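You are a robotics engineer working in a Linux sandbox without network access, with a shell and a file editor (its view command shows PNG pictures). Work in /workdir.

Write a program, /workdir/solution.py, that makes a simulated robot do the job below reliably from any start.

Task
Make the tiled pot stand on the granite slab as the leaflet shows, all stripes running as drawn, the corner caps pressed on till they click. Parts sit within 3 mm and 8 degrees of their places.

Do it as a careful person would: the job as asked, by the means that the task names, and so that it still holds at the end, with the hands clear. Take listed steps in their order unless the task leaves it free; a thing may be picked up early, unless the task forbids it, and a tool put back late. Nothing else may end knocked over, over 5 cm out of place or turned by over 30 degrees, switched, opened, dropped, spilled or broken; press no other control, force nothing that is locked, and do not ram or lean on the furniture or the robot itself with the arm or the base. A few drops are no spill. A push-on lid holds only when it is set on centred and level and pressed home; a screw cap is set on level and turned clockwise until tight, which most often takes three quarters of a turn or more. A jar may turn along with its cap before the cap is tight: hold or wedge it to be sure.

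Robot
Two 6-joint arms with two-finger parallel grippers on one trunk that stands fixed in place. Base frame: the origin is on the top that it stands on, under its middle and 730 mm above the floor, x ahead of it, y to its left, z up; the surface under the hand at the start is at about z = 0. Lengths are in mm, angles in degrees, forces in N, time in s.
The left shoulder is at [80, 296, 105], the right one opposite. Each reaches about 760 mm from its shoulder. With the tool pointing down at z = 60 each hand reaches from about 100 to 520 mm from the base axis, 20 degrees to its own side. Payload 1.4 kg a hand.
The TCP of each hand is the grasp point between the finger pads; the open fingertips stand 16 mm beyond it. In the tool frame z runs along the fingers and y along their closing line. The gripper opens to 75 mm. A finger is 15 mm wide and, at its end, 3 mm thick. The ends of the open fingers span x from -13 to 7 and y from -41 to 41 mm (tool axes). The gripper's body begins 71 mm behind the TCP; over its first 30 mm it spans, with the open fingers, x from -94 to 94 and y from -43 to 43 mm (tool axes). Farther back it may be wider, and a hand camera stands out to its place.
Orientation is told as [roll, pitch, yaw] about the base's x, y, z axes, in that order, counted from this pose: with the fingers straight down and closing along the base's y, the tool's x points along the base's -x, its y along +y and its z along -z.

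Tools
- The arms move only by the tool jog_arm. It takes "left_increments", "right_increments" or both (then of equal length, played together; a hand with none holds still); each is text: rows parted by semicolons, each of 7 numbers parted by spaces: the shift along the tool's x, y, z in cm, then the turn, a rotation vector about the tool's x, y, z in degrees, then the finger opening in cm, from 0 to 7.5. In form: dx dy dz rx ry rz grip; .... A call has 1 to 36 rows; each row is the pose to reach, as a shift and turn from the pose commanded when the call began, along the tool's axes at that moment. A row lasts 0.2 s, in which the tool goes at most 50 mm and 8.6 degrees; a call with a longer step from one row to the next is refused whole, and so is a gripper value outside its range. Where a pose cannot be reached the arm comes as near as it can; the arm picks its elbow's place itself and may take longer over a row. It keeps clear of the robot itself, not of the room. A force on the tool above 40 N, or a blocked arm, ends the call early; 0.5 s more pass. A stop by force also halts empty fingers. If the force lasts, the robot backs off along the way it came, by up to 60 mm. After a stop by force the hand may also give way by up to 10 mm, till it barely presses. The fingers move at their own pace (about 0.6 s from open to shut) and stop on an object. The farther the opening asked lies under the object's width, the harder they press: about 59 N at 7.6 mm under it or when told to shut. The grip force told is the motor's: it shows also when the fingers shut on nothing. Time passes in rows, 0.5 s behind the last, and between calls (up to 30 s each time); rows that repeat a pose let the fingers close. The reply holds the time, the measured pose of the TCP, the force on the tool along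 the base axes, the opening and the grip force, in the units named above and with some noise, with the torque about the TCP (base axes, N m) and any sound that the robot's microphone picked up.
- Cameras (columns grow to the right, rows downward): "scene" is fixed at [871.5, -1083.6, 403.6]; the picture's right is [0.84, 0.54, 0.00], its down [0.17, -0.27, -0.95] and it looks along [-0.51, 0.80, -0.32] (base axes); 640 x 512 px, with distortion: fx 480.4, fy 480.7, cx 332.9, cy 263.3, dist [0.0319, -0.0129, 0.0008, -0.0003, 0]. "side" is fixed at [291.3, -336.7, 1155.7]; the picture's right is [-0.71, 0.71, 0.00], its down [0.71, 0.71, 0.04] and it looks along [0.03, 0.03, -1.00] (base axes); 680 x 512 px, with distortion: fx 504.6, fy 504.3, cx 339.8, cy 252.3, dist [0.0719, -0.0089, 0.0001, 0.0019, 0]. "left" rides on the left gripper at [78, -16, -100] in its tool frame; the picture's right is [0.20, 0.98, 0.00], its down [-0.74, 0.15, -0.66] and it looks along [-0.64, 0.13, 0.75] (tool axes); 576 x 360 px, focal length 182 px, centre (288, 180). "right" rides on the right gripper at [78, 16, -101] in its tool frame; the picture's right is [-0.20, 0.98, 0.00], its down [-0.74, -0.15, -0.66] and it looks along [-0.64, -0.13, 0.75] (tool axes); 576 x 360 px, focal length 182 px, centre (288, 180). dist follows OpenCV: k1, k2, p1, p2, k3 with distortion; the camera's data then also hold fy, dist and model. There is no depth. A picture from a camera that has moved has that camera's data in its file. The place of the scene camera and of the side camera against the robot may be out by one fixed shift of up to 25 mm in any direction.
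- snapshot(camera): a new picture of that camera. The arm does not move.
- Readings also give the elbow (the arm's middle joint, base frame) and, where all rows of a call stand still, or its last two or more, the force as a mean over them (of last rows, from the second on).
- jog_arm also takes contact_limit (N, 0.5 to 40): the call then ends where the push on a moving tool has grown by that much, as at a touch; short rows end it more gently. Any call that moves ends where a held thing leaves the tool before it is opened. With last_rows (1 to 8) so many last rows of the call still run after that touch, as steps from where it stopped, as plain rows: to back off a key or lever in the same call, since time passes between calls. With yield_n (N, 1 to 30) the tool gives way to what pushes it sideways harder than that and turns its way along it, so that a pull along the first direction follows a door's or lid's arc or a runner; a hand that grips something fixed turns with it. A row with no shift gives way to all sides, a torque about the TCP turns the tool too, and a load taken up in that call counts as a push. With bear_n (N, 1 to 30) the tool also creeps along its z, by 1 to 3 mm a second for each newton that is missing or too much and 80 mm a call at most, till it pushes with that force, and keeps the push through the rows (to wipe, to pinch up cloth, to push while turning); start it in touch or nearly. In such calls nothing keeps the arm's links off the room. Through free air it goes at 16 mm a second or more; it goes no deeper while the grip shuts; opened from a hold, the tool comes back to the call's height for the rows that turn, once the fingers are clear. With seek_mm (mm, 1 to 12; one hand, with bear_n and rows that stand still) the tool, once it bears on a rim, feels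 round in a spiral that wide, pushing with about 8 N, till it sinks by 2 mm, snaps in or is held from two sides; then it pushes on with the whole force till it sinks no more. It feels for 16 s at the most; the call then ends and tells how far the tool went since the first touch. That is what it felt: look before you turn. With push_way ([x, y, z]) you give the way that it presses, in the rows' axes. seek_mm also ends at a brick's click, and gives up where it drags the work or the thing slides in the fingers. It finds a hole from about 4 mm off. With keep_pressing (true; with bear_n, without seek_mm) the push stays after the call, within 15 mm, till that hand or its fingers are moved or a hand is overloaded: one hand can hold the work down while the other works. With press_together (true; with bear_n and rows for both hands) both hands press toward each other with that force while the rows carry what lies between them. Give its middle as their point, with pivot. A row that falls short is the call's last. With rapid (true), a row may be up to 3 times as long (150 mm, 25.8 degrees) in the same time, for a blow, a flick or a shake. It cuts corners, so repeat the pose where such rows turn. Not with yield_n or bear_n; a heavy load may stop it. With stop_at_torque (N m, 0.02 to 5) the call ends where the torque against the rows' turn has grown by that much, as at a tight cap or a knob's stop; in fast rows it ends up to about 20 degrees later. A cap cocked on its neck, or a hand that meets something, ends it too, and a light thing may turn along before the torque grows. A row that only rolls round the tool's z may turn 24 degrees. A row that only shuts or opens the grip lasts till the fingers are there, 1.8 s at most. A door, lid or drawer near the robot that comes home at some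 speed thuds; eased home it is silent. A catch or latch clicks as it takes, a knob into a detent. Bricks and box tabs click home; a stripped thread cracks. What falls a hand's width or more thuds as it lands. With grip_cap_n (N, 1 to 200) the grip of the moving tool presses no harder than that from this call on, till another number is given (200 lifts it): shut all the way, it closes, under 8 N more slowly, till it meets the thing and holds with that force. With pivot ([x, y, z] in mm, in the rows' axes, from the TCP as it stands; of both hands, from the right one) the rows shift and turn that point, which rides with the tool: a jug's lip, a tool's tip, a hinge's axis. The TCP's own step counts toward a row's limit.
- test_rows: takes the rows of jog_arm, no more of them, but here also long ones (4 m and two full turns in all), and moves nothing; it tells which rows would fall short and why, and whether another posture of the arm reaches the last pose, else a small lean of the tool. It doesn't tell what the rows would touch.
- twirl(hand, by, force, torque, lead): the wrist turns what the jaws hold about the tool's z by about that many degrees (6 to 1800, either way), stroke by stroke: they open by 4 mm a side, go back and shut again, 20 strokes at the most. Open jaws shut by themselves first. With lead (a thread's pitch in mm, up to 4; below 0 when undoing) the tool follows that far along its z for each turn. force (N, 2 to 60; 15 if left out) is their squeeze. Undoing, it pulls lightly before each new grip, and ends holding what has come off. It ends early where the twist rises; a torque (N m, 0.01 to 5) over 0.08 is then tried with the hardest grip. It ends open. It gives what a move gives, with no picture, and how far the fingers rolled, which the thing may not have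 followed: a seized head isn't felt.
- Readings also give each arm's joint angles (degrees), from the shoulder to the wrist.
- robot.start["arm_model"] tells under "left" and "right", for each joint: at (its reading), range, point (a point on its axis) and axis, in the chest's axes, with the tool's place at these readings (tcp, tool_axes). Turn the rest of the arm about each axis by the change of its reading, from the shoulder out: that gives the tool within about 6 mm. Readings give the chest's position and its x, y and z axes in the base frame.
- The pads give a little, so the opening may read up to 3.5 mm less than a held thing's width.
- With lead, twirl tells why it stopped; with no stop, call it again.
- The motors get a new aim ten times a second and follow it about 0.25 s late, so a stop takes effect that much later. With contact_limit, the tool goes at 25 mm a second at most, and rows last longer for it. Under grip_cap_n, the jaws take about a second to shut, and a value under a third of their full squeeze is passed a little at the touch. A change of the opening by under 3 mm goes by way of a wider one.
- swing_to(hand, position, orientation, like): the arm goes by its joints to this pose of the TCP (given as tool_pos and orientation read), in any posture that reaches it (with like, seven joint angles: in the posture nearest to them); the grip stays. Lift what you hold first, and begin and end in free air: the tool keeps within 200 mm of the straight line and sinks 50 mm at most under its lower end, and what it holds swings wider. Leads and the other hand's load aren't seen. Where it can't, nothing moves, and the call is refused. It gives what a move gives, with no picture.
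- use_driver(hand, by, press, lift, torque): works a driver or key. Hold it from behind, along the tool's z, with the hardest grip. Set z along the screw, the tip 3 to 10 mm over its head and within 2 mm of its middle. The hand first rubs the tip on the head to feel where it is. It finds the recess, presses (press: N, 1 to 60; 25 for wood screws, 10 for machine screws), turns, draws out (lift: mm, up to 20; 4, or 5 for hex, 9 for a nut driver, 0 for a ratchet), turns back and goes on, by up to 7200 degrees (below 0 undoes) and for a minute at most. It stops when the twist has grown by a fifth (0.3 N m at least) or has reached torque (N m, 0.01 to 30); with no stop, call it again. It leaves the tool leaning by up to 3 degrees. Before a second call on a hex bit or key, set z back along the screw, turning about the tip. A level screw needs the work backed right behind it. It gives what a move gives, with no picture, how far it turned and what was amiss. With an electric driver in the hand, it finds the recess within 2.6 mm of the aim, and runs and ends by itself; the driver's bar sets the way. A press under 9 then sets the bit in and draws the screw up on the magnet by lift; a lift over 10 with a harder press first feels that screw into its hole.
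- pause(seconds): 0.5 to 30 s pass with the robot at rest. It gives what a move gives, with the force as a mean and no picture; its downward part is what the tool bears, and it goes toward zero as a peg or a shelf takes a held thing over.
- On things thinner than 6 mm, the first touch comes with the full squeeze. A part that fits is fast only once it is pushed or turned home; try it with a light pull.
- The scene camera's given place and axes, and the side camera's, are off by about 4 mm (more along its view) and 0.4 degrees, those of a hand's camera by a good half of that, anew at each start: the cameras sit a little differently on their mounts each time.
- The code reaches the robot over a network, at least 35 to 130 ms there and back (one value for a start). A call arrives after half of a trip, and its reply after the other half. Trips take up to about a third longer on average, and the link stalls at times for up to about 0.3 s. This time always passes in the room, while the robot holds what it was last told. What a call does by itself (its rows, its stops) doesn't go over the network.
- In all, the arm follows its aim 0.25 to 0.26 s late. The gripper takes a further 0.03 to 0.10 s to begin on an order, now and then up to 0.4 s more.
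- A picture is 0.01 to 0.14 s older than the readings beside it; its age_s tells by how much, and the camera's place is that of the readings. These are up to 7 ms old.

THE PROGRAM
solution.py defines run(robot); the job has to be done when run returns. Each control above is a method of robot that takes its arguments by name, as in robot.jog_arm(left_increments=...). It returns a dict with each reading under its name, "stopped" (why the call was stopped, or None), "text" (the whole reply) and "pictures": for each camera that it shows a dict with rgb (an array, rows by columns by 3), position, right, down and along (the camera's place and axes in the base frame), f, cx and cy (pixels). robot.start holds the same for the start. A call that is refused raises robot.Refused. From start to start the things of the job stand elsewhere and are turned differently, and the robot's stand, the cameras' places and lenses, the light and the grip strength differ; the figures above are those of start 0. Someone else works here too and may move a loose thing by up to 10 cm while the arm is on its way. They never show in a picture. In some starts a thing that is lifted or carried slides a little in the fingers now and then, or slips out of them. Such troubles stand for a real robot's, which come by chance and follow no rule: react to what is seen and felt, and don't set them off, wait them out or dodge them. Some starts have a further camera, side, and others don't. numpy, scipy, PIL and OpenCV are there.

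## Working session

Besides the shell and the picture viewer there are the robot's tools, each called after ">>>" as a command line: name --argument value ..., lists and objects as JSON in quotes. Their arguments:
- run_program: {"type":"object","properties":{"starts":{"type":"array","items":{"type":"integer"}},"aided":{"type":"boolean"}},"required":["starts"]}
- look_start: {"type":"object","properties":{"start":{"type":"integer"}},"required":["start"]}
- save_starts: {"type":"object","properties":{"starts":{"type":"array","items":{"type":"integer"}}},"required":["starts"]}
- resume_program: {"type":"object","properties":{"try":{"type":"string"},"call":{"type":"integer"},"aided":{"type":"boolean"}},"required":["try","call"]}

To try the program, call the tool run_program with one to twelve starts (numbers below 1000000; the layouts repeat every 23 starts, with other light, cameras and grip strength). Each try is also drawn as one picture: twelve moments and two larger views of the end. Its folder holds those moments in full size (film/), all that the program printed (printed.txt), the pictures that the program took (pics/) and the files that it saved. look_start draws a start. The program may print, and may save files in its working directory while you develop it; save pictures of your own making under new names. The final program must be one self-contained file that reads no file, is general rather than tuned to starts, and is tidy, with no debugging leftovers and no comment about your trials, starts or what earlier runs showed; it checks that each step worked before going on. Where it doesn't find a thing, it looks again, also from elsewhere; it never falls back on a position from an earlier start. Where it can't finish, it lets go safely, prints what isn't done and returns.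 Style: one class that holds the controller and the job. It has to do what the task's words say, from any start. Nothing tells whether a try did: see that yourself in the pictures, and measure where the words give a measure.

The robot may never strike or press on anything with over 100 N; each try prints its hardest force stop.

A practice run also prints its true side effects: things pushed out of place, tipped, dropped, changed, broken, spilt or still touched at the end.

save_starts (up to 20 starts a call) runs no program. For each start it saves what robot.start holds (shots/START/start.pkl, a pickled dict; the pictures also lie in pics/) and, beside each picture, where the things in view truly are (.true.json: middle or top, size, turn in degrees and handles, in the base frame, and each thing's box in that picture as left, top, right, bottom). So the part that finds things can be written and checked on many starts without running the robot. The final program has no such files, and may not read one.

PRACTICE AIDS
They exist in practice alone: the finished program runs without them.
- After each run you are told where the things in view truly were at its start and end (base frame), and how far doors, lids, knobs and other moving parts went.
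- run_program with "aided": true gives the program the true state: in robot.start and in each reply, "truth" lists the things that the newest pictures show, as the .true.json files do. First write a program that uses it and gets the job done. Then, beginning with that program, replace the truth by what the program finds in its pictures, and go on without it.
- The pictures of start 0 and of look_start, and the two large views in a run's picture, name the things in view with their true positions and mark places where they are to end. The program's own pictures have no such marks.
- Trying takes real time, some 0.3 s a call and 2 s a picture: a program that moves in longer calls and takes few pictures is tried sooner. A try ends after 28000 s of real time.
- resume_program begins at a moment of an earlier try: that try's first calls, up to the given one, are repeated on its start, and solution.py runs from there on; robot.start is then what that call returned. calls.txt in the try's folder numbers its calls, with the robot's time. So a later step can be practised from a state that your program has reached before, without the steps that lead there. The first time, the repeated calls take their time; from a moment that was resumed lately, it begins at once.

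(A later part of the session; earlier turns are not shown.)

>>> run_program --starts '[86,87,88,92,93,95,97,98,101,103,108,113]'

```text
start 86: the program ran to its end; ended at 873 s after 454 calls; force stops 0; side effects: none; picture: runs/020_start86/film.png
truly, at the start (base frame, mm): granite slab middle [330.0, 50.0, 12.0], turned -90.0 degrees; brown centre tile middle [321.0, 380.0, 6.0], turned -125.0 degrees; grey striped tile middle [171.0, 112.0, 6.0], turned 60.0 degrees; grey striped tile middle [145.0, 206.0, 6.0], turned 145.0 degrees; grey striped tile middle [458.0, 238.0, 6.0], turned 29.0 degrees; grey striped tile middle [428.0, 480.0, 6.0], turned 14.0 degrees; cream striped tile middle [229.0, 213.0, 6.0], turned -54.0 degrees; cream striped tile middle [138.0, 410.0, 6.0], turned 80.0 degrees; cream striped tile middle [377.0, 229.0, 6.0], turned 146.0 degrees; cream striped tile middle [427.0, 393.0, 6.0], turned 125.0 degrees; walnut edge strip middle [544.0, -215.0, 6.0], turned 155.0 degrees; walnut edge strip middle [285.0, -139.0, 6.0], turned -21.0 degrees; walnut edge strip middle [374.0, -240.0, 6.0], turned 18.0 degrees; walnut edge strip middle [283.0, -359.0, 6.0], turned -30.0 degrees; brass corner cap middle [169.0, -29.0, 6.0], turned -125.0 degrees; brass corner cap middle [535.0, -316.0, 6.0], turned -177.0 degrees
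truly, at the end (base frame, mm): granite slab middle [330.0, 50.0, 12.0], turned -90.0 degrees; brown centre tile middle [330.0, 50.0, 22.0], turned 180.0 degrees; grey striped tile middle [278.0, 50.0, 22.0], turned 90.0 degrees; grey striped tile middle [382.0, 50.0, 22.0], turned -90.0 degrees; grey striped tile middle [330.0, -2.0, 22.0], turned 0.0 degrees; grey striped tile middle [330.0, 102.0, 22.0], turned 0.0 degrees; cream striped tile middle [278.0, 102.0, 22.0], turned -90.0 degrees; cream striped tile middle [382.0, 102.0, 22.0], turned 0.0 degrees; cream striped tile middle [278.0, -2.0, 22.0], turned -180.0 degrees; cream striped tile middle [382.0, -2.0, 22.0], turned 90.0 degrees; walnut edge strip middle [330.0, 139.0, 22.0], turned 180.0 degrees; walnut edge strip middle [241.0, 49.0, 22.0], turned 90.0 degrees; walnut edge strip middle [419.0, 50.0, 22.0], turned 90.0 degrees; walnut edge strip middle [330.0, -39.0, 22.0], turned 0.0 degrees; brass corner cap middle [240.0, -39.0, 23.0], turned -125.0 degrees; brass corner cap middle [240.0, 140.0, 22.0], turned -105.0 degrees

start 87: the program ran to its end; ended at 819 s after 428 calls; force stops 0; side effects: none; picture: runs/020_start87/film.png
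truly, at the start (base frame, mm): granite slab middle [322.0, -133.0, 12.0], turned -92.0 degrees; brown centre tile middle [475.0, 48.0, 6.0], turned 47.0 degrees; grey striped tile middle [36.0, 150.0, 6.0], turned -159.0 degrees; grey striped tile middle [115.0, 65.0, 6.0], turned 157.0 degrees; grey striped tile middle [254.0, 267.0, 6.0], turned -98.0 degrees; grey striped tile middle [469.0, 197.0, 6.0], turned 176.0 degrees; cream striped tile middle [285.0, 78.0, 6.0], turned -31.0 degrees; cream striped tile middle [482.0, -65.0, 6.0], turned 122.0 degrees; cream striped tile middle [391.0, 50.0, 6.0], turned -147.0 degrees; cream striped tile middle [159.0, -102.0, 6.0], turned 131.0 degrees; walnut edge strip middle [319.0, -551.0, 6.0], turned 154.0 degrees; walnut edge strip middle [101.0, -459.0, 6.0], turned 84.0 degrees; walnut edge strip middle [500.0, -437.0, 6.0], turned -14.0 degrees; walnut edge strip middle [213.0, -348.0, 6.0], turned -41.0 degrees; brass corner cap middle [415.0, -369.0, 6.0], turned 63.0 degrees; brass corner cap middle [444.0, -321.0, 6.0], turned 127.0 degrees
truly, at the end (base frame, mm): granite slab middle [322.0, -133.0, 12.0], turned -92.0 degrees; brown centre tile middle [322.0, -134.0, 22.0], turned -2.0 degrees; grey striped tile middle [319.0, -185.0, 22.0], turned 178.0 degrees; grey striped tile middle [374.0, -135.0, 22.0], turned -92.0 degrees; grey striped tile middle [323.0, -82.0, 22.0], turned 178.0 degrees; grey striped tile middle [270.0, -132.0, 22.0], turned -92.0 degrees; cream striped tile middle [272.0, -80.0, 22.0], turned -92.0 degrees; cream striped tile middle [376.0, -83.0, 22.0], turned 178.0 degrees; cream striped tile middle [372.0, -188.0, 22.0], turned -92.0 degrees; cream striped tile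 middle [268.0, -183.0, 22.0], turned -2.0 degrees; walnut edge strip middle [325.0, -44.0, 22.0], turned 178.0 degrees; walnut edge strip middle [319.0, -223.0, 22.0], turned 178.0 degrees; walnut edge strip middle [411.0, -137.0, 22.0], turned 88.0 degrees; walnut edge strip middle [233.0, -131.0, 22.0], turned 88.0 degrees; brass corner cap middle [408.0, -226.0, 23.0], turned -89.0 degrees; brass corner cap middle [414.0, -47.0, 23.0], turned 165.0 degrees

start 88: the program ran to its end; ended at 1115 s after 506 calls; force stops 0; side effects: none; picture: runs/020_start88/film.png
truly, at the start (base frame, mm): granite slab middle [310.0, 205.0, 12.0], turned -102.0 degrees; brown centre tile middle [423.0, 393.0, 6.0], turned -165.0 degrees; grey striped tile middle [144.0, 386.0, 6.0], turned 169.0 degrees; grey striped tile middle [269.0, 711.0, 6.0], turned 161.0 degrees; grey striped tile middle [123.0, 557.0, 6.0], turned 152.0 degrees; grey striped tile middle [507.0, 642.0, 6.0], turned -72.0 degrees; cream striped tile middle [317.0, 535.0, 6.0], turned -123.0 degrees; cream striped tile middle [466.0, 474.0, 6.0], turned 144.0 degrees; cream striped tile middle [233.0, 461.0, 6.0], turned -12.0 degrees; cream striped tile middle [477.0, 313.0, 6.0], turned 80.0 degrees; walnut edge strip middle [114.0, 91.0, 6.0], turned 85.0 degrees; walnut edge strip middle [400.0, 54.0, 6.0], turned -2.0 degrees; walnut edge strip middle [314.0, -149.0, 6.0], turned -90.0 degrees; walnut edge strip middle [518.0, -84.0, 6.0], turned 7.0 degrees; brass corner cap middle [264.0, -79.0, 6.0], turned -88.0 degrees; brass corner cap middle [460.0, 231.0, 6.0], turned 104.0 degrees
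truly, at the end (base frame, mm): granite slab middle [310.0, 205.0, 12.0], turned -102.0 degrees; brown centre tile middle [310.0, 205.0, 22.0], turned -102.0 degrees; grey striped tile middle [259.0, 215.0, 22.0], turned -102.0 degrees; grey striped tile middle [299.0, 154.0, 22.0], turned -12.0 degrees; grey striped tile middle [321.0, 255.0, 22.0], turned 168.0 degrees; grey striped tile middle [361.0, 194.0, 22.0], turned -102.0 degrees; cream striped tile middle [270.0, 266.0, 22.0], turned -102.0 degrees; cream striped tile middle [372.0, 245.0, 22.0], turned 168.0 degrees; cream striped tile middle [350.0, 144.0, 22.0], turned -102.0 degrees; cream striped tile middle [249.0, 164.0, 22.0], turned -12.0 degrees; walnut edge strip middle [222.0, 223.0, 22.0], turned 78.0 degrees; walnut edge strip middle [329.0, 292.0, 22.0], turned -12.0 degrees; walnut edge strip middle [292.0, 117.0, 22.0], turned -12.0 degrees; walnut edge strip middle [397.0, 186.0, 22.0], turned 78.0 degrees; brass corner cap middle [416.0, 274.0, 22.0], turned 154.0 degrees; brass corner cap middle [204.0, 136.0, 22.0], turned 155.0 degrees

start 92: the program ran to its end; ended at 1680 s after 564 calls; force stops 0; side effects: none; picture: runs/020_start92/film.png
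truly, at the start (base frame, mm): granite slab middle [354.0, -350.0, 12.0], turned -101.0 degrees; brown centre tile middle [222.0, -155.0, 6.0], turned 66.0 degrees; grey striped tile middle [328.0, 144.0, 6.0], turned -51.0 degrees; grey striped tile middle [168.0, -54.0, 6.0], turned 28.0 degrees; grey striped tile middle [53.0, -115.0, 6.0], turned -52.0 degrees; grey striped tile middle [128.0, -209.0, 6.0], turned -47.0 degrees; cream striped tile middle [410.0, -74.0, 6.0], turned -94.0 degrees; cream striped tile middle [225.0, 132.0, 6.0], turned 179.0 degrees; cream striped tile middle [349.0, 23.0, 6.0], turned 69.0 degrees; cream striped tile middle [247.0, -13.0, 6.0], turned -60.0 degrees; walnut edge strip middle [583.0, -421.0, 6.0], turned 21.0 degrees; walnut edge strip middle [588.0, -256.0, 6.0], turned -107.0 degrees; walnut edge strip middle [464.0, -598.0, 6.0], turned 145.0 degrees; walnut edge strip middle [781.0, -356.0, 6.0], turned -84.0 degrees; brass corner cap middle [573.0, -140.0, 6.0], turned -124.0 degrees; brass corner cap middle [473.0, -176.0, 6.0], turned -168.0 degrees
truly, at the end (base frame, mm): granite slab middle [354.0, -350.0, 12.0], turned -101.0 degrees; brown centre tile middle [354.0, -350.0, 22.0], turned -102.0 degrees; grey striped tile middle [364.0, -299.0, 22.0], turned -11.0 degrees; grey striped tile middle [304.0, -340.0, 22.0], turned -101.0 degrees; grey striped tile middle [344.0, -401.0, 22.0], turned -11.0 degrees; grey striped tile middle [405.0, -360.0, 22.0], turned 79.0 degrees; cream striped tile middle [313.0, -289.0, 22.0], turned -102.0 degrees; cream striped tile middle [416.0, -309.0, 22.0], turned 168.0 degrees; cream striped tile middle [395.0, -411.0, 22.0], turned -101.0 degrees; cream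 striped tile middle [293.0, -391.0, 22.0], turned 168.0 degrees; walnut edge strip middle [332.0, -459.0, 9.0], turned -10.0 degrees; walnut edge strip middle [442.0, -368.0, 22.0], turned -102.0 degrees; walnut edge strip middle [266.0, -332.0, 22.0], turned -102.0 degrees; walnut edge strip middle [373.0, -263.0, 22.0], turned -12.0 degrees; brass corner cap middle [424.0, -455.0, 22.0], turned 174.0 degrees; brass corner cap middle [284.0, -245.0, 23.0], turned 90.0 degrees
Stopped: one edge strip could not be found or put in its place
Not done: 1 x edge strip not in place

start 93: the program ran to its end; ended at 1597 s after 583 calls; force stops 0; side effects: none; picture: runs/020_start93/film.png
truly, at the start (base frame, mm): granite slab middle [418.0, 169.0, 12.0], turned -136.0 degrees; brown centre tile middle [378.0, 534.0, 6.0], turned -33.0 degrees; grey striped tile middle [273.0, 285.0, 6.0], turned 146.0 degrees; grey striped tile middle [629.0, 156.0, 6.0], turned -107.0 degrees; grey striped tile middle [419.0, 441.0, 6.0], turned -151.0 degrees; grey striped tile middle [577.0, 220.0, 6.0], turned -50.0 degrees; cream striped tile middle [616.0, 400.0, 6.0], turned 22.0 degrees; cream striped tile middle [517.0, 299.0, 6.0], turned -124.0 degrees; cream striped tile middle [714.0, 190.0, 6.0], turned -140.0 degrees; cream striped tile middle [682.0, 465.0, 6.0], turned -150.0 degrees; walnut edge strip middle [263.0, 29.0, 6.0], turned -40.0 degrees; walnut edge strip middle [344.0, -99.0, 6.0], turned -158.0 degrees; walnut edge strip middle [206.0, -37.0, 6.0], turned 172.0 degrees; walnut edge strip middle [124.0, -151.0, 6.0], turned -39.0 degrees; brass corner cap middle [325.0, 350.0, 6.0], turned 171.0 degrees; brass corner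 cap middle [252.0, 117.0, 6.0], turned 73.0 degrees
truly, at the end (base frame, mm): granite slab middle [418.0, 168.0, 12.0], turned -136.0 degrees; brown centre tile middle [418.0, 169.0, 22.0], turned 44.0 degrees; grey striped tile middle [382.0, 206.0, 22.0], turned 44.0 degrees; grey striped tile middle [454.0, 131.0, 22.0], turned -136.0 degrees; grey striped tile middle [380.0, 133.0, 22.0], turned 134.0 degrees; grey striped tile middle [455.0, 205.0, 22.0], turned -46.0 degrees; cream striped tile middle [419.0, 242.0, 22.0], turned 44.0 degrees; cream striped tile middle [344.0, 170.0, 22.0], turned 134.0 degrees; cream striped tile middle [491.0, 167.0, 22.0], turned 134.0 degrees; cream striped tile middle [416.0, 95.0, 22.0], turned -136.0 degrees; walnut edge strip middle [355.0, 232.0, 22.0], turned 44.0 degrees; walnut edge strip middle [480.0, 105.0, 22.0], turned -136.0 degrees; walnut edge strip middle [333.0, 88.0, 6.0], turned 130.0 degrees; walnut edge strip middle [482.0, 231.0, 22.0], turned -46.0 degrees; brass corner cap middle [420.0, 295.0, 23.0], turned 134.0 degrees; brass corner cap middle [416.0, 42.0, 22.0], turned 97.0 degrees
Stopped: one edge strip could not be found or put in its place
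Not done: 1 x edge strip not in place

start 95: the program ran to its end; ended at 987 s after 518 calls; force stops 0; side effects: none; picture: runs/020_start95/film.png
truly, at the start (base frame, mm): granite slab middle [465.0, -181.0, 12.0], turned -132.0 degrees; brown centre tile middle [379.0, 165.0, 6.0], turned 15.0 degrees; grey striped tile middle [274.0, 58.0, 6.0], turned 35.0 degrees; grey striped tile middle [269.0, -72.0, 6.0], turned 37.0 degrees; grey striped tile middle [157.0, -12.0, 6.0], turned 25.0 degrees; grey striped tile middle [298.0, 268.0, 6.0], turned -23.0 degrees; cream striped tile middle [355.0, -46.0, 6.0], turned -87.0 degrees; cream striped tile middle [185.0, 249.0, 6.0], turned 39.0 degrees; cream striped tile middle [119.0, -194.0, 6.0], turned 68.0 degrees; cream striped tile middle [300.0, -249.0, 6.0], turned -118.0 degrees; walnut edge strip middle [408.0, -394.0, 6.0], turned -73.0 degrees; walnut edge strip middle [542.0, -327.0, 6.0], turned 33.0 degrees; walnut edge strip middle [640.0, -324.0, 6.0], turned 41.0 degrees; walnut edge strip middle [700.0, -357.0, 6.0], turned -153.0 degrees; brass corner cap middle [551.0, -409.0, 6.0], turned 22.0 degrees; brass corner cap middle [741.0, -416.0, 6.0], turned -165.0 degrees
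truly, at the end (base frame, mm): granite slab middle [465.0, -181.0, 12.0], turned -132.0 degrees; brown centre tile middle [465.0, -181.0, 22.0], turned 48.0 degrees; grey striped tile middle [504.0, -216.0, 22.0], turned -132.0 degrees; grey striped tile middle [431.0, -220.0, 22.0], turned -42.0 degrees; grey striped tile middle [426.0, -146.0, 22.0], turned -132.0 degrees; grey striped tile middle [500.0, -142.0, 22.0], turned -42.0 degrees; cream striped tile middle [470.0, -254.0, 22.0], turned -132.0 degrees; cream striped tile middle [462.0, -107.0, 22.0], turned -132.0 degrees; cream striped tile middle [539.0, -177.0, 22.0], turned 138.0 degrees; cream striped tile middle [392.0, -185.0, 22.0], turned 138.0 degrees; walnut edge strip middle [405.0, -249.0, 25.0], turned -42.0 degrees; walnut edge strip middle [399.0, -121.0, 22.0], turned 48.0 degrees; walnut edge strip middle [533.0, -240.0, 22.0], turned 49.0 degrees; walnut edge strip middle [526.0, -114.0, 22.0], turned -42.0 degrees; brass corner cap middle [339.0, -188.0, 23.0], turned 60.0 degrees; brass corner cap middle [592.0, -174.0, 22.0], turned -129.0 degrees

start 97: the program ran to its end; ended at 1103 s after 544 calls; force stops 0; side effects: none; picture: runs/020_start97/film.png
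truly, at the start (base frame, mm): granite slab middle [400.0, -145.0, 12.0], turned -45.0 degrees; brown centre tile middle [-4.0, -127.0, 6.0], turned -20.0 degrees; grey striped tile middle [223.0, 225.0, 6.0], turned -157.0 degrees; grey striped tile middle [84.0, -95.0, 6.0], turned -143.0 degrees; grey striped tile middle [155.0, -17.0, 6.0], turned 138.0 degrees; grey striped tile middle [174.0, -117.0, 6.0], turned -89.0 degrees; cream striped tile middle [324.0, 150.0, 6.0], turned -88.0 degrees; cream striped tile middle [231.0, -287.0, 6.0], turned 48.0 degrees; cream striped tile middle [576.0, -108.0, 6.0], turned -58.0 degrees; cream striped tile middle [285.0, 34.0, 6.0], turned -30.0 degrees; walnut edge strip middle [487.0, -427.0, 6.0], turned -146.0 degrees; walnut edge strip middle [580.0, -253.0, 6.0], turned 70.0 degrees; walnut edge strip middle [599.0, -580.0, 6.0], turned -88.0 degrees; walnut edge strip middle [798.0, -321.0, 6.0], turned 178.0 degrees; brass corner cap middle [493.0, -322.0, 6.0], turned 97.0 degrees; brass corner cap middle [268.0, -233.0, 6.0], turned 116.0 degrees
truly, at the end (base frame, mm): granite slab middle [400.0, -145.0, 12.0], turned -45.0 degrees; brown centre tile middle [399.0, -145.0, 22.0], turned -135.0 degrees; grey striped tile middle [436.0, -108.0, 22.0], turned 135.0 degrees; grey striped tile middle [436.0, -181.0, 22.0], turned 45.0 degrees; grey striped tile middle [363.0, -109.0, 22.0], turned -135.0 degrees; grey striped tile middle [364.0, -181.0, 22.0], turned -45.0 degrees; cream striped tile middle [473.0, -145.0, 22.0], turned 135.0 degrees; cream striped tile middle [326.0, -144.0, 22.0], turned -45.0 degrees; cream striped tile middle [400.0, -71.0, 22.0], turned -135.0 degrees; cream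 striped tile middle [400.0, -218.0, 22.0], turned -135.0 degrees; walnut edge strip middle [463.0, -207.0, 22.0], turned -135.0 degrees; walnut edge strip middle [336.0, -208.0, 22.0], turned 135.0 degrees; walnut edge strip middle [336.0, -81.0, 22.0], turned -135.0 degrees; walnut edge strip middle [462.0, -81.0, 22.0], turned 135.0 degrees; brass corner cap middle [526.0, -144.0, 22.0], turned 110.0 degrees; brass corner cap middle [273.0, -145.0, 22.0], turned 50.0 degrees

start 98: the program ran to its end; ended at 1035 s after 498 calls; force stops 0; side effects: none; picture: runs/020_start98/film.png
truly, at the start (base frame, mm): granite slab middle [424.0, -164.0, 12.0], turned -43.0 degrees; brown centre tile middle [159.0, -6.0, 6.0], turned 30.0 degrees; grey striped tile middle [358.0, -377.0, 6.0], turned -8.0 degrees; grey striped tile middle [22.0, -138.0, 6.0], turned 14.0 degrees; grey striped tile middle [306.0, 22.0, 6.0], turned -155.0 degrees; grey striped tile middle [261.0, 217.0, 6.0], turned 139.0 degrees; cream striped tile middle [103.0, -83.0, 6.0], turned -153.0 degrees; cream striped tile middle [492.0, -22.0, 6.0], turned 137.0 degrees; cream striped tile middle [214.0, 92.0, 6.0], turned 71.0 degrees; cream striped tile middle [140.0, -166.0, 6.0], turned -84.0 degrees; walnut edge strip middle [545.0, -238.0, 6.0], turned 50.0 degrees; walnut edge strip middle [399.0, -552.0, 6.0], turned 69.0 degrees; walnut edge strip middle [584.0, -300.0, 6.0], turned 54.0 degrees; walnut edge strip middle [622.0, -466.0, 6.0], turned 86.0 degrees; brass corner cap middle [650.0, -206.0, 6.0], turned -43.0 degrees; brass corner cap middle [484.0, -413.0, 6.0], turned -88.0 degrees
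truly, at the end (base frame, mm): granite slab middle [424.0, -164.0, 12.0], turned -43.0 degrees; brown centre tile middle [424.0, -164.0, 22.0], turned -43.0 degrees; grey striped tile middle [389.0, -202.0, 22.0], turned 137.0 degrees; grey striped tile middle [463.0, -199.0, 22.0], turned -133.0 degrees; grey striped tile middle [386.0, -128.0, 22.0], turned 47.0 degrees; grey striped tile middle [459.0, -125.0, 22.0], turned 137.0 degrees; cream striped tile middle [427.0, -237.0, 22.0], turned -133.0 degrees; cream striped tile middle [498.0, -161.0, 22.0], turned 138.0 degrees; cream striped tile middle [421.0, -91.0, 22.0], turned 47.0 degrees; cream striped tile middle [351.0, -166.0, 22.0], turned -43.0 degrees; walnut edge strip middle [364.0, -229.0, 22.0], turned -42.0 degrees; walnut edge strip middle [491.0, -224.0, 22.0], turned -133.0 degrees; walnut edge strip middle [359.0, -103.0, 22.0], turned 47.0 degrees; walnut edge strip middle [485.0, -97.0, 22.0], turned 137.0 degrees; brass corner cap middle [419.0, -37.0, 23.0], turned 44.0 degrees; brass corner cap middle [298.0, -169.0, 23.0], turned -30.0 degrees

start 101: the program ran to its end; ended at 913 s after 471 calls; force stops 0; side effects: none; picture: runs/020_start101/film.png
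truly, at the start (base frame, mm): granite slab middle [325.0, -41.0, 12.0], turned -91.0 degrees; brown centre tile middle [105.0, 20.0, 6.0], turned -61.0 degrees; grey striped tile middle [328.0, -216.0, 6.0], turned -159.0 degrees; grey striped tile middle [280.0, 282.0, 6.0], turned 14.0 degrees; grey striped tile middle [325.0, 394.0, 6.0], turned -49.0 degrees; grey striped tile middle [246.0, 128.0, 6.0], turned 67.0 degrees; cream striped tile middle [140.0, 192.0, 6.0], turned -160.0 degrees; cream striped tile middle [430.0, 239.0, 6.0], turned -122.0 degrees; cream striped tile middle [489.0, -20.0, 6.0], turned -170.0 degrees; cream striped tile middle [392.0, 139.0, 6.0], turned 24.0 degrees; walnut edge strip middle [119.0, -141.0, 6.0], turned 130.0 degrees; walnut edge strip middle [223.0, -367.0, 6.0], turned 49.0 degrees; walnut edge strip middle [459.0, -283.0, 6.0], turned -112.0 degrees; walnut edge strip middle [444.0, -453.0, 6.0], turned -15.0 degrees; brass corner cap middle [244.0, -263.0, 6.0], turned -132.0 degrees; brass corner cap middle [131.0, -295.0, 6.0], turned 98.0 degrees
truly, at the end (base frame, mm): granite slab middle [325.0, -41.0, 12.0], turned -91.0 degrees; brown centre tile middle [326.0, -42.0, 22.0], turned 179.0 degrees; grey striped tile middle [324.0, -94.0, 22.0], turned 179.0 degrees; grey striped tile middle [327.0, 11.0, 22.0], turned -1.0 degrees; grey striped tile middle [378.0, -43.0, 22.0], turned -91.0 degrees; grey striped tile middle [273.0, -40.0, 22.0], turned 89.0 degrees; cream striped tile middle [275.0, 12.0, 22.0], turned 89.0 degrees; cream striped tile middle [272.0, -92.0, 22.0], turned 179.0 degrees; cream striped tile middle [377.0, -94.0, 22.0], turned -91.0 degrees; cream striped tile middle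 [378.0, 10.0, 22.0], turned -1.0 degrees; walnut edge strip middle [236.0, -40.0, 22.0], turned 89.0 degrees; walnut edge strip middle [323.0, -131.0, 22.0], turned -2.0 degrees; walnut edge strip middle [328.0, 48.0, 22.0], turned 179.0 degrees; walnut edge strip middle [415.0, -43.0, 22.0], turned 89.0 degrees; brass corner cap middle [234.0, -129.0, 23.0], turned -173.0 degrees; brass corner cap middle [417.0, 47.0, 22.0], turned 170.0 degrees

start 103: the program ran to its end; ended at 989 s after 505 calls; force stops 0; side effects: none; picture: runs/020_start103/film.png
truly, at the start (base frame, mm): granite slab middle [410.0, 156.0, 12.0], turned -135.0 degrees; brown centre tile middle [484.0, 611.0, 6.0], turned -26.0 degrees; grey striped tile middle [337.0, 356.0, 6.0], turned -142.0 degrees; grey striped tile middle [794.0, 231.0, 6.0], turned 101.0 degrees; grey striped tile middle [611.0, 211.0, 6.0], turned 66.0 degrees; grey striped tile middle [500.0, 424.0, 6.0], turned -81.0 degrees; cream striped tile middle [757.0, 418.0, 6.0], turned 47.0 degrees; cream striped tile middle [598.0, 390.0, 6.0], turned -147.0 degrees; cream striped tile middle [553.0, 275.0, 6.0], turned -45.0 degrees; cream striped tile middle [625.0, 312.0, 6.0], turned 37.0 degrees; walnut edge strip middle [355.0, -22.0, 6.0], turned -41.0 degrees; walnut edge strip middle [206.0, 255.0, 6.0], turned 139.0 degrees; walnut edge strip middle [263.0, -71.0, 6.0], turned -46.0 degrees; walnut edge strip middle [82.0, -85.0, 6.0], turned -162.0 degrees; brass corner cap middle [187.0, -124.0, 6.0], turned 149.0 degrees; brass corner cap middle [338.0, -69.0, 6.0], turned -31.0 degrees
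truly, at the end (base frame, mm): granite slab middle [410.0, 156.0, 12.0], turned -135.0 degrees; brown centre tile middle [410.0, 155.0, 22.0], turned -135.0 degrees; grey striped tile middle [374.0, 192.0, 22.0], turned -135.0 degrees; grey striped tile middle [447.0, 119.0, 22.0], turned 45.0 degrees; grey striped tile middle [447.0, 193.0, 22.0], turned 135.0 degrees; grey striped tile middle [373.0, 119.0, 22.0], turned -45.0 degrees; cream striped tile middle [410.0, 82.0, 22.0], turned 45.0 degrees; cream striped tile middle [410.0, 229.0, 22.0], turned -135.0 degrees; cream striped tile middle [336.0, 156.0, 22.0], turned -45.0 degrees; cream striped tile middle [484.0, 156.0, 22.0], turned -45.0 degrees; walnut edge strip middle [473.0, 219.0, 22.0], turned -45.0 degrees; walnut edge strip middle [346.0, 220.0, 24.0], turned -135.0 degrees; walnut edge strip middle [347.0, 93.0, 22.0], turned -45.0 degrees; walnut edge strip middle [473.0, 93.0, 22.0], turned 45.0 degrees; brass corner cap middle [410.0, 29.0, 23.0], turned 169.0 degrees; brass corner cap middle [410.0, 282.0, 23.0], turned 16.0 degrees

start 108: the program ran to its end; ended at 1309 s after 355 calls; force stops 0; side effects: none; picture: runs/020_start108/film.png
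truly, at the start (base frame, mm): granite slab middle [410.0, -226.0, 12.0], turned -45.0 degrees; brown centre tile middle [172.0, -227.0, 6.0], turned 151.0 degrees; grey striped tile middle [171.0, 42.0, 6.0], turned -42.0 degrees; grey striped tile middle [135.0, -115.0, 6.0], turned 70.0 degrees; grey striped tile middle [34.0, -167.0, 6.0], turned -61.0 degrees; grey striped tile middle [249.0, -26.0, 6.0], turned 59.0 degrees; cream striped tile middle [339.0, 96.0, 6.0], turned -34.0 degrees; cream striped tile middle [258.0, 148.0, 6.0], turned -17.0 degrees; cream striped tile middle [247.0, -139.0, 6.0], turned 60.0 degrees; cream striped tile middle [200.0, -341.0, 6.0], turned -46.0 degrees; walnut edge strip middle [514.0, -397.0, 6.0], turned 60.0 degrees; walnut edge strip middle [746.0, -386.0, 6.0], turned -144.0 degrees; walnut edge strip middle [594.0, -532.0, 6.0], turned -31.0 degrees; walnut edge strip middle [512.0, -305.0, 6.0], turned -137.0 degrees; brass corner cap middle [487.0, -585.0, 6.0], turned 36.0 degrees; brass corner cap middle [334.0, -355.0, 6.0], turned -160.0 degrees
truly, at the end (base frame, mm): granite slab middle [410.0, -226.0, 12.0], turned -45.0 degrees; brown centre tile middle [172.0, -227.0, 6.0], turned 151.0 degrees; grey striped tile middle [171.0, 42.0, 6.0], turned -42.0 degrees; grey striped tile middle [135.0, -115.0, 6.0], turned 70.0 degrees; grey striped tile middle [34.0, -167.0, 6.0], turned -61.0 degrees; grey striped tile middle [249.0, -26.0, 6.0], turned 59.0 degrees; cream striped tile middle [339.0, 96.0, 6.0], turned -34.0 degrees; cream striped tile middle [258.0, 148.0, 6.0], turned -17.0 degrees; cream striped tile middle [247.0, -139.0, 6.0], turned 60.0 degrees; cream striped tile middle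 [200.0, -341.0, 6.0], turned -46.0 degrees; walnut edge strip middle [474.0, -163.0, 22.0], turned -45.0 degrees; walnut edge strip middle [746.0, -386.0, 6.0], turned -144.0 degrees; walnut edge strip middle [473.0, -289.0, 22.0], turned 45.0 degrees; walnut edge strip middle [346.0, -163.0, 22.0], turned -135.0 degrees; brass corner cap middle [537.0, -226.0, 23.0], turned 91.0 degrees; brass corner cap middle [284.0, -226.0, 23.0], turned -84.0 degrees
Stopped: one edge strip could not be found or put in its place
Not done: 1 x edge strip not in place
Not done: 1 x centre tile not in place
Not done: 4 x grey tile not in place
Not done: 4 x cream tile not in place

start 113: the program ran to its end; ended at 869 s after 442 calls; force stops 0; side effects: none; picture: runs/020_start113/film.png
truly, at the start (base frame, mm): granite slab middle [331.0, 47.0, 12.0], turned -91.0 degrees; brown centre tile middle [300.0, 288.0, 6.0], turned -158.0 degrees; grey striped tile middle [482.0, 416.0, 6.0], turned -164.0 degrees; grey striped tile middle [412.0, 287.0, 6.0], turned -176.0 degrees; grey striped tile middle [377.0, 372.0, 6.0], turned 27.0 degrees; grey striped tile middle [148.0, 342.0, 6.0], turned 82.0 degrees; cream striped tile middle [567.0, 318.0, 6.0], turned 93.0 degrees; cream striped tile middle [248.0, 496.0, 6.0], turned -68.0 degrees; cream striped tile middle [230.0, 380.0, 6.0], turned -5.0 degrees; cream striped tile middle [372.0, 206.0, 6.0], turned -83.0 degrees; walnut edge strip middle [472.0, 39.0, 6.0], turned -87.0 degrees; walnut edge strip middle [373.0, -203.0, 6.0], turned -16.0 degrees; walnut edge strip middle [329.0, -406.0, 6.0], turned -136.0 degrees; walnut edge strip middle [434.0, -283.0, 6.0], turned -12.0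 degrees; brass corner cap middle [142.0, -134.0, 6.0], turned -143.0 degrees; brass corner cap middle [385.0, -102.0, 6.0], turned 17.0 degrees
truly, at the end (base frame, mm): granite slab middle [331.0, 47.0, 12.0], turned -91.0 degrees; brown centre tile middle [331.0, 47.0, 22.0], turned 89.0 degrees; grey striped tile middle [331.0, -5.0, 22.0], turned -1.0 degrees; grey striped tile middle [332.0, 99.0, 22.0], turned 179.0 degrees; grey striped tile middle [280.0, 48.0, 22.0], turned 89.0 degrees; grey striped tile middle [383.0, 46.0, 22.0], turned 89.0 degrees; cream striped tile middle [384.0, 98.0, 22.0], turned -1.0 degrees; cream striped tile middle [382.0, -6.0, 22.0], turned -91.0 degrees; cream striped tile middle [280.0, 100.0, 22.0], turned -91.0 degrees; cream striped tile middle [278.0, -4.0, 22.0], turned -1.0 degrees; walnut edge strip middle [333.0, 137.0, 22.0], turned -1.0 degrees; walnut edge strip middle [242.0, 48.0, 22.0], turned 89.0 degrees; walnut edge strip middle [330.0, -43.0, 22.0], turned 179.0 degrees; walnut edge strip middle [423.0, 45.0, 25.0], turned 89.0 degrees; brass corner cap middle [240.0, -41.0, 23.0], turned 116.0 degrees; brass corner cap middle [423.0, 134.0, 22.0], turned 56.0 degrees
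```

```bash
cd /workdir/dev; for s in 92 93 95 103 113; do echo "== $s"; grep -E "drawn|opened|SUSPECT|JUDGE strip|LOST" ../runs/020_start$s/debug.txt | sed -E 's/ +/ /g; s/\[ /[/g' | tail -n 42 | cut -c1-110 | grep -v "opened 2[0-9]"; done
```

```text
== 92
[184] JUDGE strip [0.22 0.66 0.47 -0.01 0.49 -0.84] 0.65 0.82 True
[213] JUDGE strip [-0.25 -0.38 0.31 -0.01 -0.15 0.05] 0.99 0.91 True
[271] JUDGE strip [-0.96 1.35 -0.12 0.05 0. -0.35] 0.71 0.77 True
[307] JUDGE strip [-0.2 -0.42 0.39 -0.02 -0.19 -0.2 ] 0.85 0.80 True
[320] opened 56.00 [0.74 0.44 0.54]
[335] opened 55.60 [0.3 0.4 0.57]
[350] opened 56.10 [0.66 -0.02 0.76]
[375] opened 55.90 [0.87 -0.43 1.13]
[390] opened 55.80 [1.09 0.17 1.12]
[406] opened 56.00 [0.4 0.31 0.53]
[422] drawn [0.15 0.43 3.19] 46.80
[423] opened 49.80 [1.2 -2.19 9.37]
[442] drawn [0.24 0.58 3.62] 46.90
[443] opened 49.90 [0.61 1.65 7.8 ]
[470] drawn [0.56 -0.1 3.53] 47.20
[471] opened 50.90 [1.46 -1.01 7.14]
[493] drawn [-0.13 0.41 3.57] 47.10
[494] opened 49.70 [1.97 0.28 8.16]
[498] JUDGE strip [-1.99 -0.07 0.14 0. 0.04 -0.34] 0.75 0.53 True
[498] JUDGE strip [0.86 0.33 -0.01 0.01 -0.02 -0.09] 0.64 0.24 False
[498] JUDGE strip [-0.89 0.2 -0.27 0.01 0.01 -0.32] 0.87 0.66 True
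[498] JUDGE strip [-0.02 0.02 -0.04 0.01 -0.04 -0.05] 0.78 0.57 True
[500] JUDGE strip [-0.45 3.41 -0.64 0.03 0.09 0.14] 0.81 0.25 False
[502] JUDGE strip [-3.3 3.1 -0.32 -0.27 0.24 -0.68] 0.72 0.12 False
[504] JUDGE strip [-6.04 0.64 -0.81 0. 0.2 -0.45] 0.69 0.12 False
[504] SUSPECT strip [-89.5 0. ]
[506] JUDGE strip [-0. 0.95 -0.11 -0. 0.03 -0.01] 0.74 0.00 False
[508] JUDGE strip [0.05 5.03 -0.95 0.06 0.03 0.02] 0.55 0.23 False
[510] JUDGE strip [-3.05 -0.34 -0.22 -0.01 0.06 -0.37] 0.69 0.14 False
== 93
[158] JUDGE strip [-0.02 0.26 0.72 -0.01 0.46 -0.82] 0.76 0.92 True
[175] JUDGE strip [0.26 -1.02 0.12 0.01 0.33 0.52] 0.71 0.61 True
[194] JUDGE strip [0.52 -1.37 0.3 -0. -0.08 0.25] 0.86 0.98 True
[216] JUDGE strip [0.11 -0.73 0.13 -0.02 -0.1 0.04] 0.93 0.92 True
[231] opened 56.20 [-0.95 0.11 1.03]
[246] opened 56.10 [-0.7 0.76 0.58]
[263] opened 56.00 [-0.22 0.34 -0.33]
[288] opened 55.60 [-0.5 0.16 0.58]
[301] LOST grey 40.00 [627.6 149.7 75.5]
[332] opened 55.90 [0.23 0.13 1.01]
[348] LOST cream 38.30 [514.5 295.3 72. ]
[378] drawn [-1.04 1.05 3.01] 47.10
[379] opened 51.10 [-1.98 -0.57 12.53]
[407] drawn [-1.21 1.14 3.43] 46.90
[408] opened 49.90 [-1.1 0.43 9.61]
[439] drawn [0.07 1.63 4.55] 46.80
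[440] opened 49.90 [-0.33 0.97 6.66]
[502] drawn [-0.59 0.31 4.44] 47.00
[503] opened 50.10 [4.2 -2.58 9.7 ]
[507] JUDGE strip [0.2 0.47 0.25 -0. -0.13 -0.03] 0.85 0.71 True
[507] JUDGE strip [2.65 -3.91 -0.41 -0.04 0.29 -0.25] 0.83 0.08 False
[507] JUDGE strip [-2.4 2.08 0.08 -0.24 0.1 -0.07] 0.84 0.85 False
[507] JUDGE strip [-0.34 -0.93 0.15 -0.01 0.02 -0.21] 0.88 0.65 True
[509] JUDGE strip [1.49 0.02 -0.88 0.19 -0.1 0.09] 0.56 0.12 False
[509] JUDGE strip [0.58 0.65 0.33 0.02 -0.27 0.8 ] 0.85 0.93 True
[511] JUDGE strip [-0.93 -0.77 -0.26 0.01 -0.06 0.07] 0.59 0.08 False
[513] JUDGE strip [8.12 -3.68 -1.84 0.04 -0.35 -0.61] 0.83 0.05 False
[513] SUSPECT strip [-89.5 0. ]
[515] JUDGE strip [3.06 -3.92 -0.47 -0.01 0.22 -0.22] 0.79 0.10 False
[517] JUDGE strip [1.46 0.04 -0.83 0.2 -0.11 -0. ] 0.56 0.12 False
[519] JUDGE strip [0.56 -0.41 -0.03 -0.01 -0.05 0.12] 0.63 0.07 False
== 95
[216] JUDGE strip [-0.39 0.37 0.11 0.03 -0.05 -0.09] 0.83 0.93 True
[235] JUDGE strip [0.09 -0.42 0.48 -0.01 -0.28 -0.97] 0.75 0.61 True
[257] JUDGE strip [-0.31 -0.23 0.1 0. -0.02 -0.01] 1.00 0.70 True
[297] JUDGE strip [0.67 -1.23 0.57 -0.03 -0.03 0.04] 0.76 0.90 True
[317] opened 55.80 [-0.57 -0.14 0.85]
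[332] opened 55.90 [-1.28 -0.81 0.72]
[349] opened 56.30 [1.56 1.63 1.56]
[369] opened 56.20 [0.27 -0.61 0.43]
[388] opened 56.20 [0.38 0.38 0.51]
[410] opened 55.70 [-0.64 -0.55 0.71]
[430] drawn [-0.01 0.05 3.3 ] 47.00
[431] opened 50.10 [-0.86 -1.14 7.73]
[451] drawn [-0.51 -0.24 3.91] 46.80
[452] opened 49.80 [-1.76 -1.63 12.15]
[469] drawn [-0.61 0.43 3.66] 47.30
[470] opened 51.00 [1.39 1.17 8.63]
[484] opened 56.00 [0.5 0.39 -0.08]
[509] drawn [-0.35 -0.03 4.07] 47.10
[510] opened 50.90 [-0.72 0.9 11.92]
[516] JUDGE strip [-3.62 2.23 1.03 -0.03 0.26 0.24] 0.76 0.86 True
[516] JUDGE strip [0.43 -0.13 0.12 0.1 -0.14 0.2 ] 0.95 0.60 True
[516] JUDGE strip [0.44 0.44 -0.02 -0.23 -0.01 0.05] 0.84 0.61 True
[516] JUDGE strip [0.96 2.25 0.2 -0.29 0.32 0.18] 0.79 0.00 True
== 103
[175] JUDGE strip [-0.62 0.57 0.43 0. 0.17 -0.05] 0.73 0.94 True
[190] JUDGE strip [0.42 -1.47 0.33 -0.02 0.21 0.05] 0.78 0.62 True
[210] JUDGE strip [0.28 -0.55 0.3 -0.03 0.13 0.08] 0.79 0.75 True
[231] JUDGE strip [0.25 1.59 -0.11 0. 0.04 0.26] 0.68 0.89 True
[267] opened 56.00 [-0.32 0.35 0.46]
[282] opened 55.90 [-0.77 0.07 0.4 ]
[304] opened 55.70 [-0.49 0.96 0.56]
[326] opened 55.60 [-0.64 1.5 0.6 ]
[379] opened 55.80 [1.72 1.91 1.3 ]
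[400] drawn [-0.52 0.01 2.87] 47.10
[401] opened 49.90 [-0.73 -0.7 5.46]
[424] drawn [0.16 -0.1 3.3 ] 46.80
[425] opened 50.00 [-1.13 1.29 10.77]
[450] drawn [-1.52 0.54 3.77] 47.20
[451] opened 50.70 [-0.2 0.89 10.43]
[498] drawn [0.65 0.71 3.02] 46.80
[499] opened 49.70 [2.52 -0.87 13.78]
[503] JUDGE strip [0.51 3.4 0.5 -0.03 -0.15 -0.45] 0.73 0.47 True
[503] JUDGE strip [-0.29 -1.66 0.11 0.14 0.13 -0.25] 0.74 0.00 True
[503] JUDGE strip [-0.62 -0.86 0.32 -0.01 0.23 0.07] 0.80 0.82 True
[503] JUDGE strip [1.22 -1.74 -0.04 0.13 0.08 -0.44] 0.67 0.60 True
== 113
[158] JUDGE strip [0.46 -0.46 0.4 -0.01 -0.26 0.04] 0.80 0.73 True
[175] JUDGE strip [-0.12 -0.73 0.2 0.03 -0.04 -0.01] 0.91 0.63 True
[195] JUDGE strip [-0.33 0.46 -0.06 0.04 -0.09 -0.15] 0.94 0.82 True
[242] JUDGE strip [-0.31 -1.13 0.13 -0.02 -0.07 0.05] 0.90 0.77 True
[257] opened 56.00 [-0.48 1.41 0.65]
[274] opened 56.00 [-0.16 1.15 0.86]
[291] opened 56.00 [-0.35 1.27 0.56]
[312] opened 55.80 [2.76 0.89 1.07]
[342] opened 56.20 [-0.47 0.83 0.5 ]
[360] drawn [-0.39 0.38 3.4 ] 47.30
[361] opened 50.90 [-0.83 0.3 5.96]
[379] drawn [0.84 0.87 3.37] 46.90
[380] opened 50.30 [0.14 0.5 5.01]
[409] drawn [-0.07 0.77 2.98] 47.00
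[410] opened 49.70 [1.98 -0.25 12.73]
[430] drawn [-0.41 1.34 3.56] 47.20
[431] opened 50.60 [-0.72 -0.13 7.15]
[437] JUDGE strip [0.89 0.3 0.4 0.05 -0.35 0.49] 0.89 0.60 True
[437] JUDGE strip [0.05 -0.37 -0.14 -0. -0.09 0.24] 0.77 0.66 True
[437] JUDGE strip [-2.5 1.3 0.12 0.12 -0.03 0.18] 0.48 0.56 False
[437] JUDGE strip [-0.1 -0.21 0.14 0.03 0.18 -0.16] 0.94 0.72 True
[440] JUDGE strip [-2.82 0.49 0.18 0.03 0.16 -0.42] 0.45 0.62 True
```

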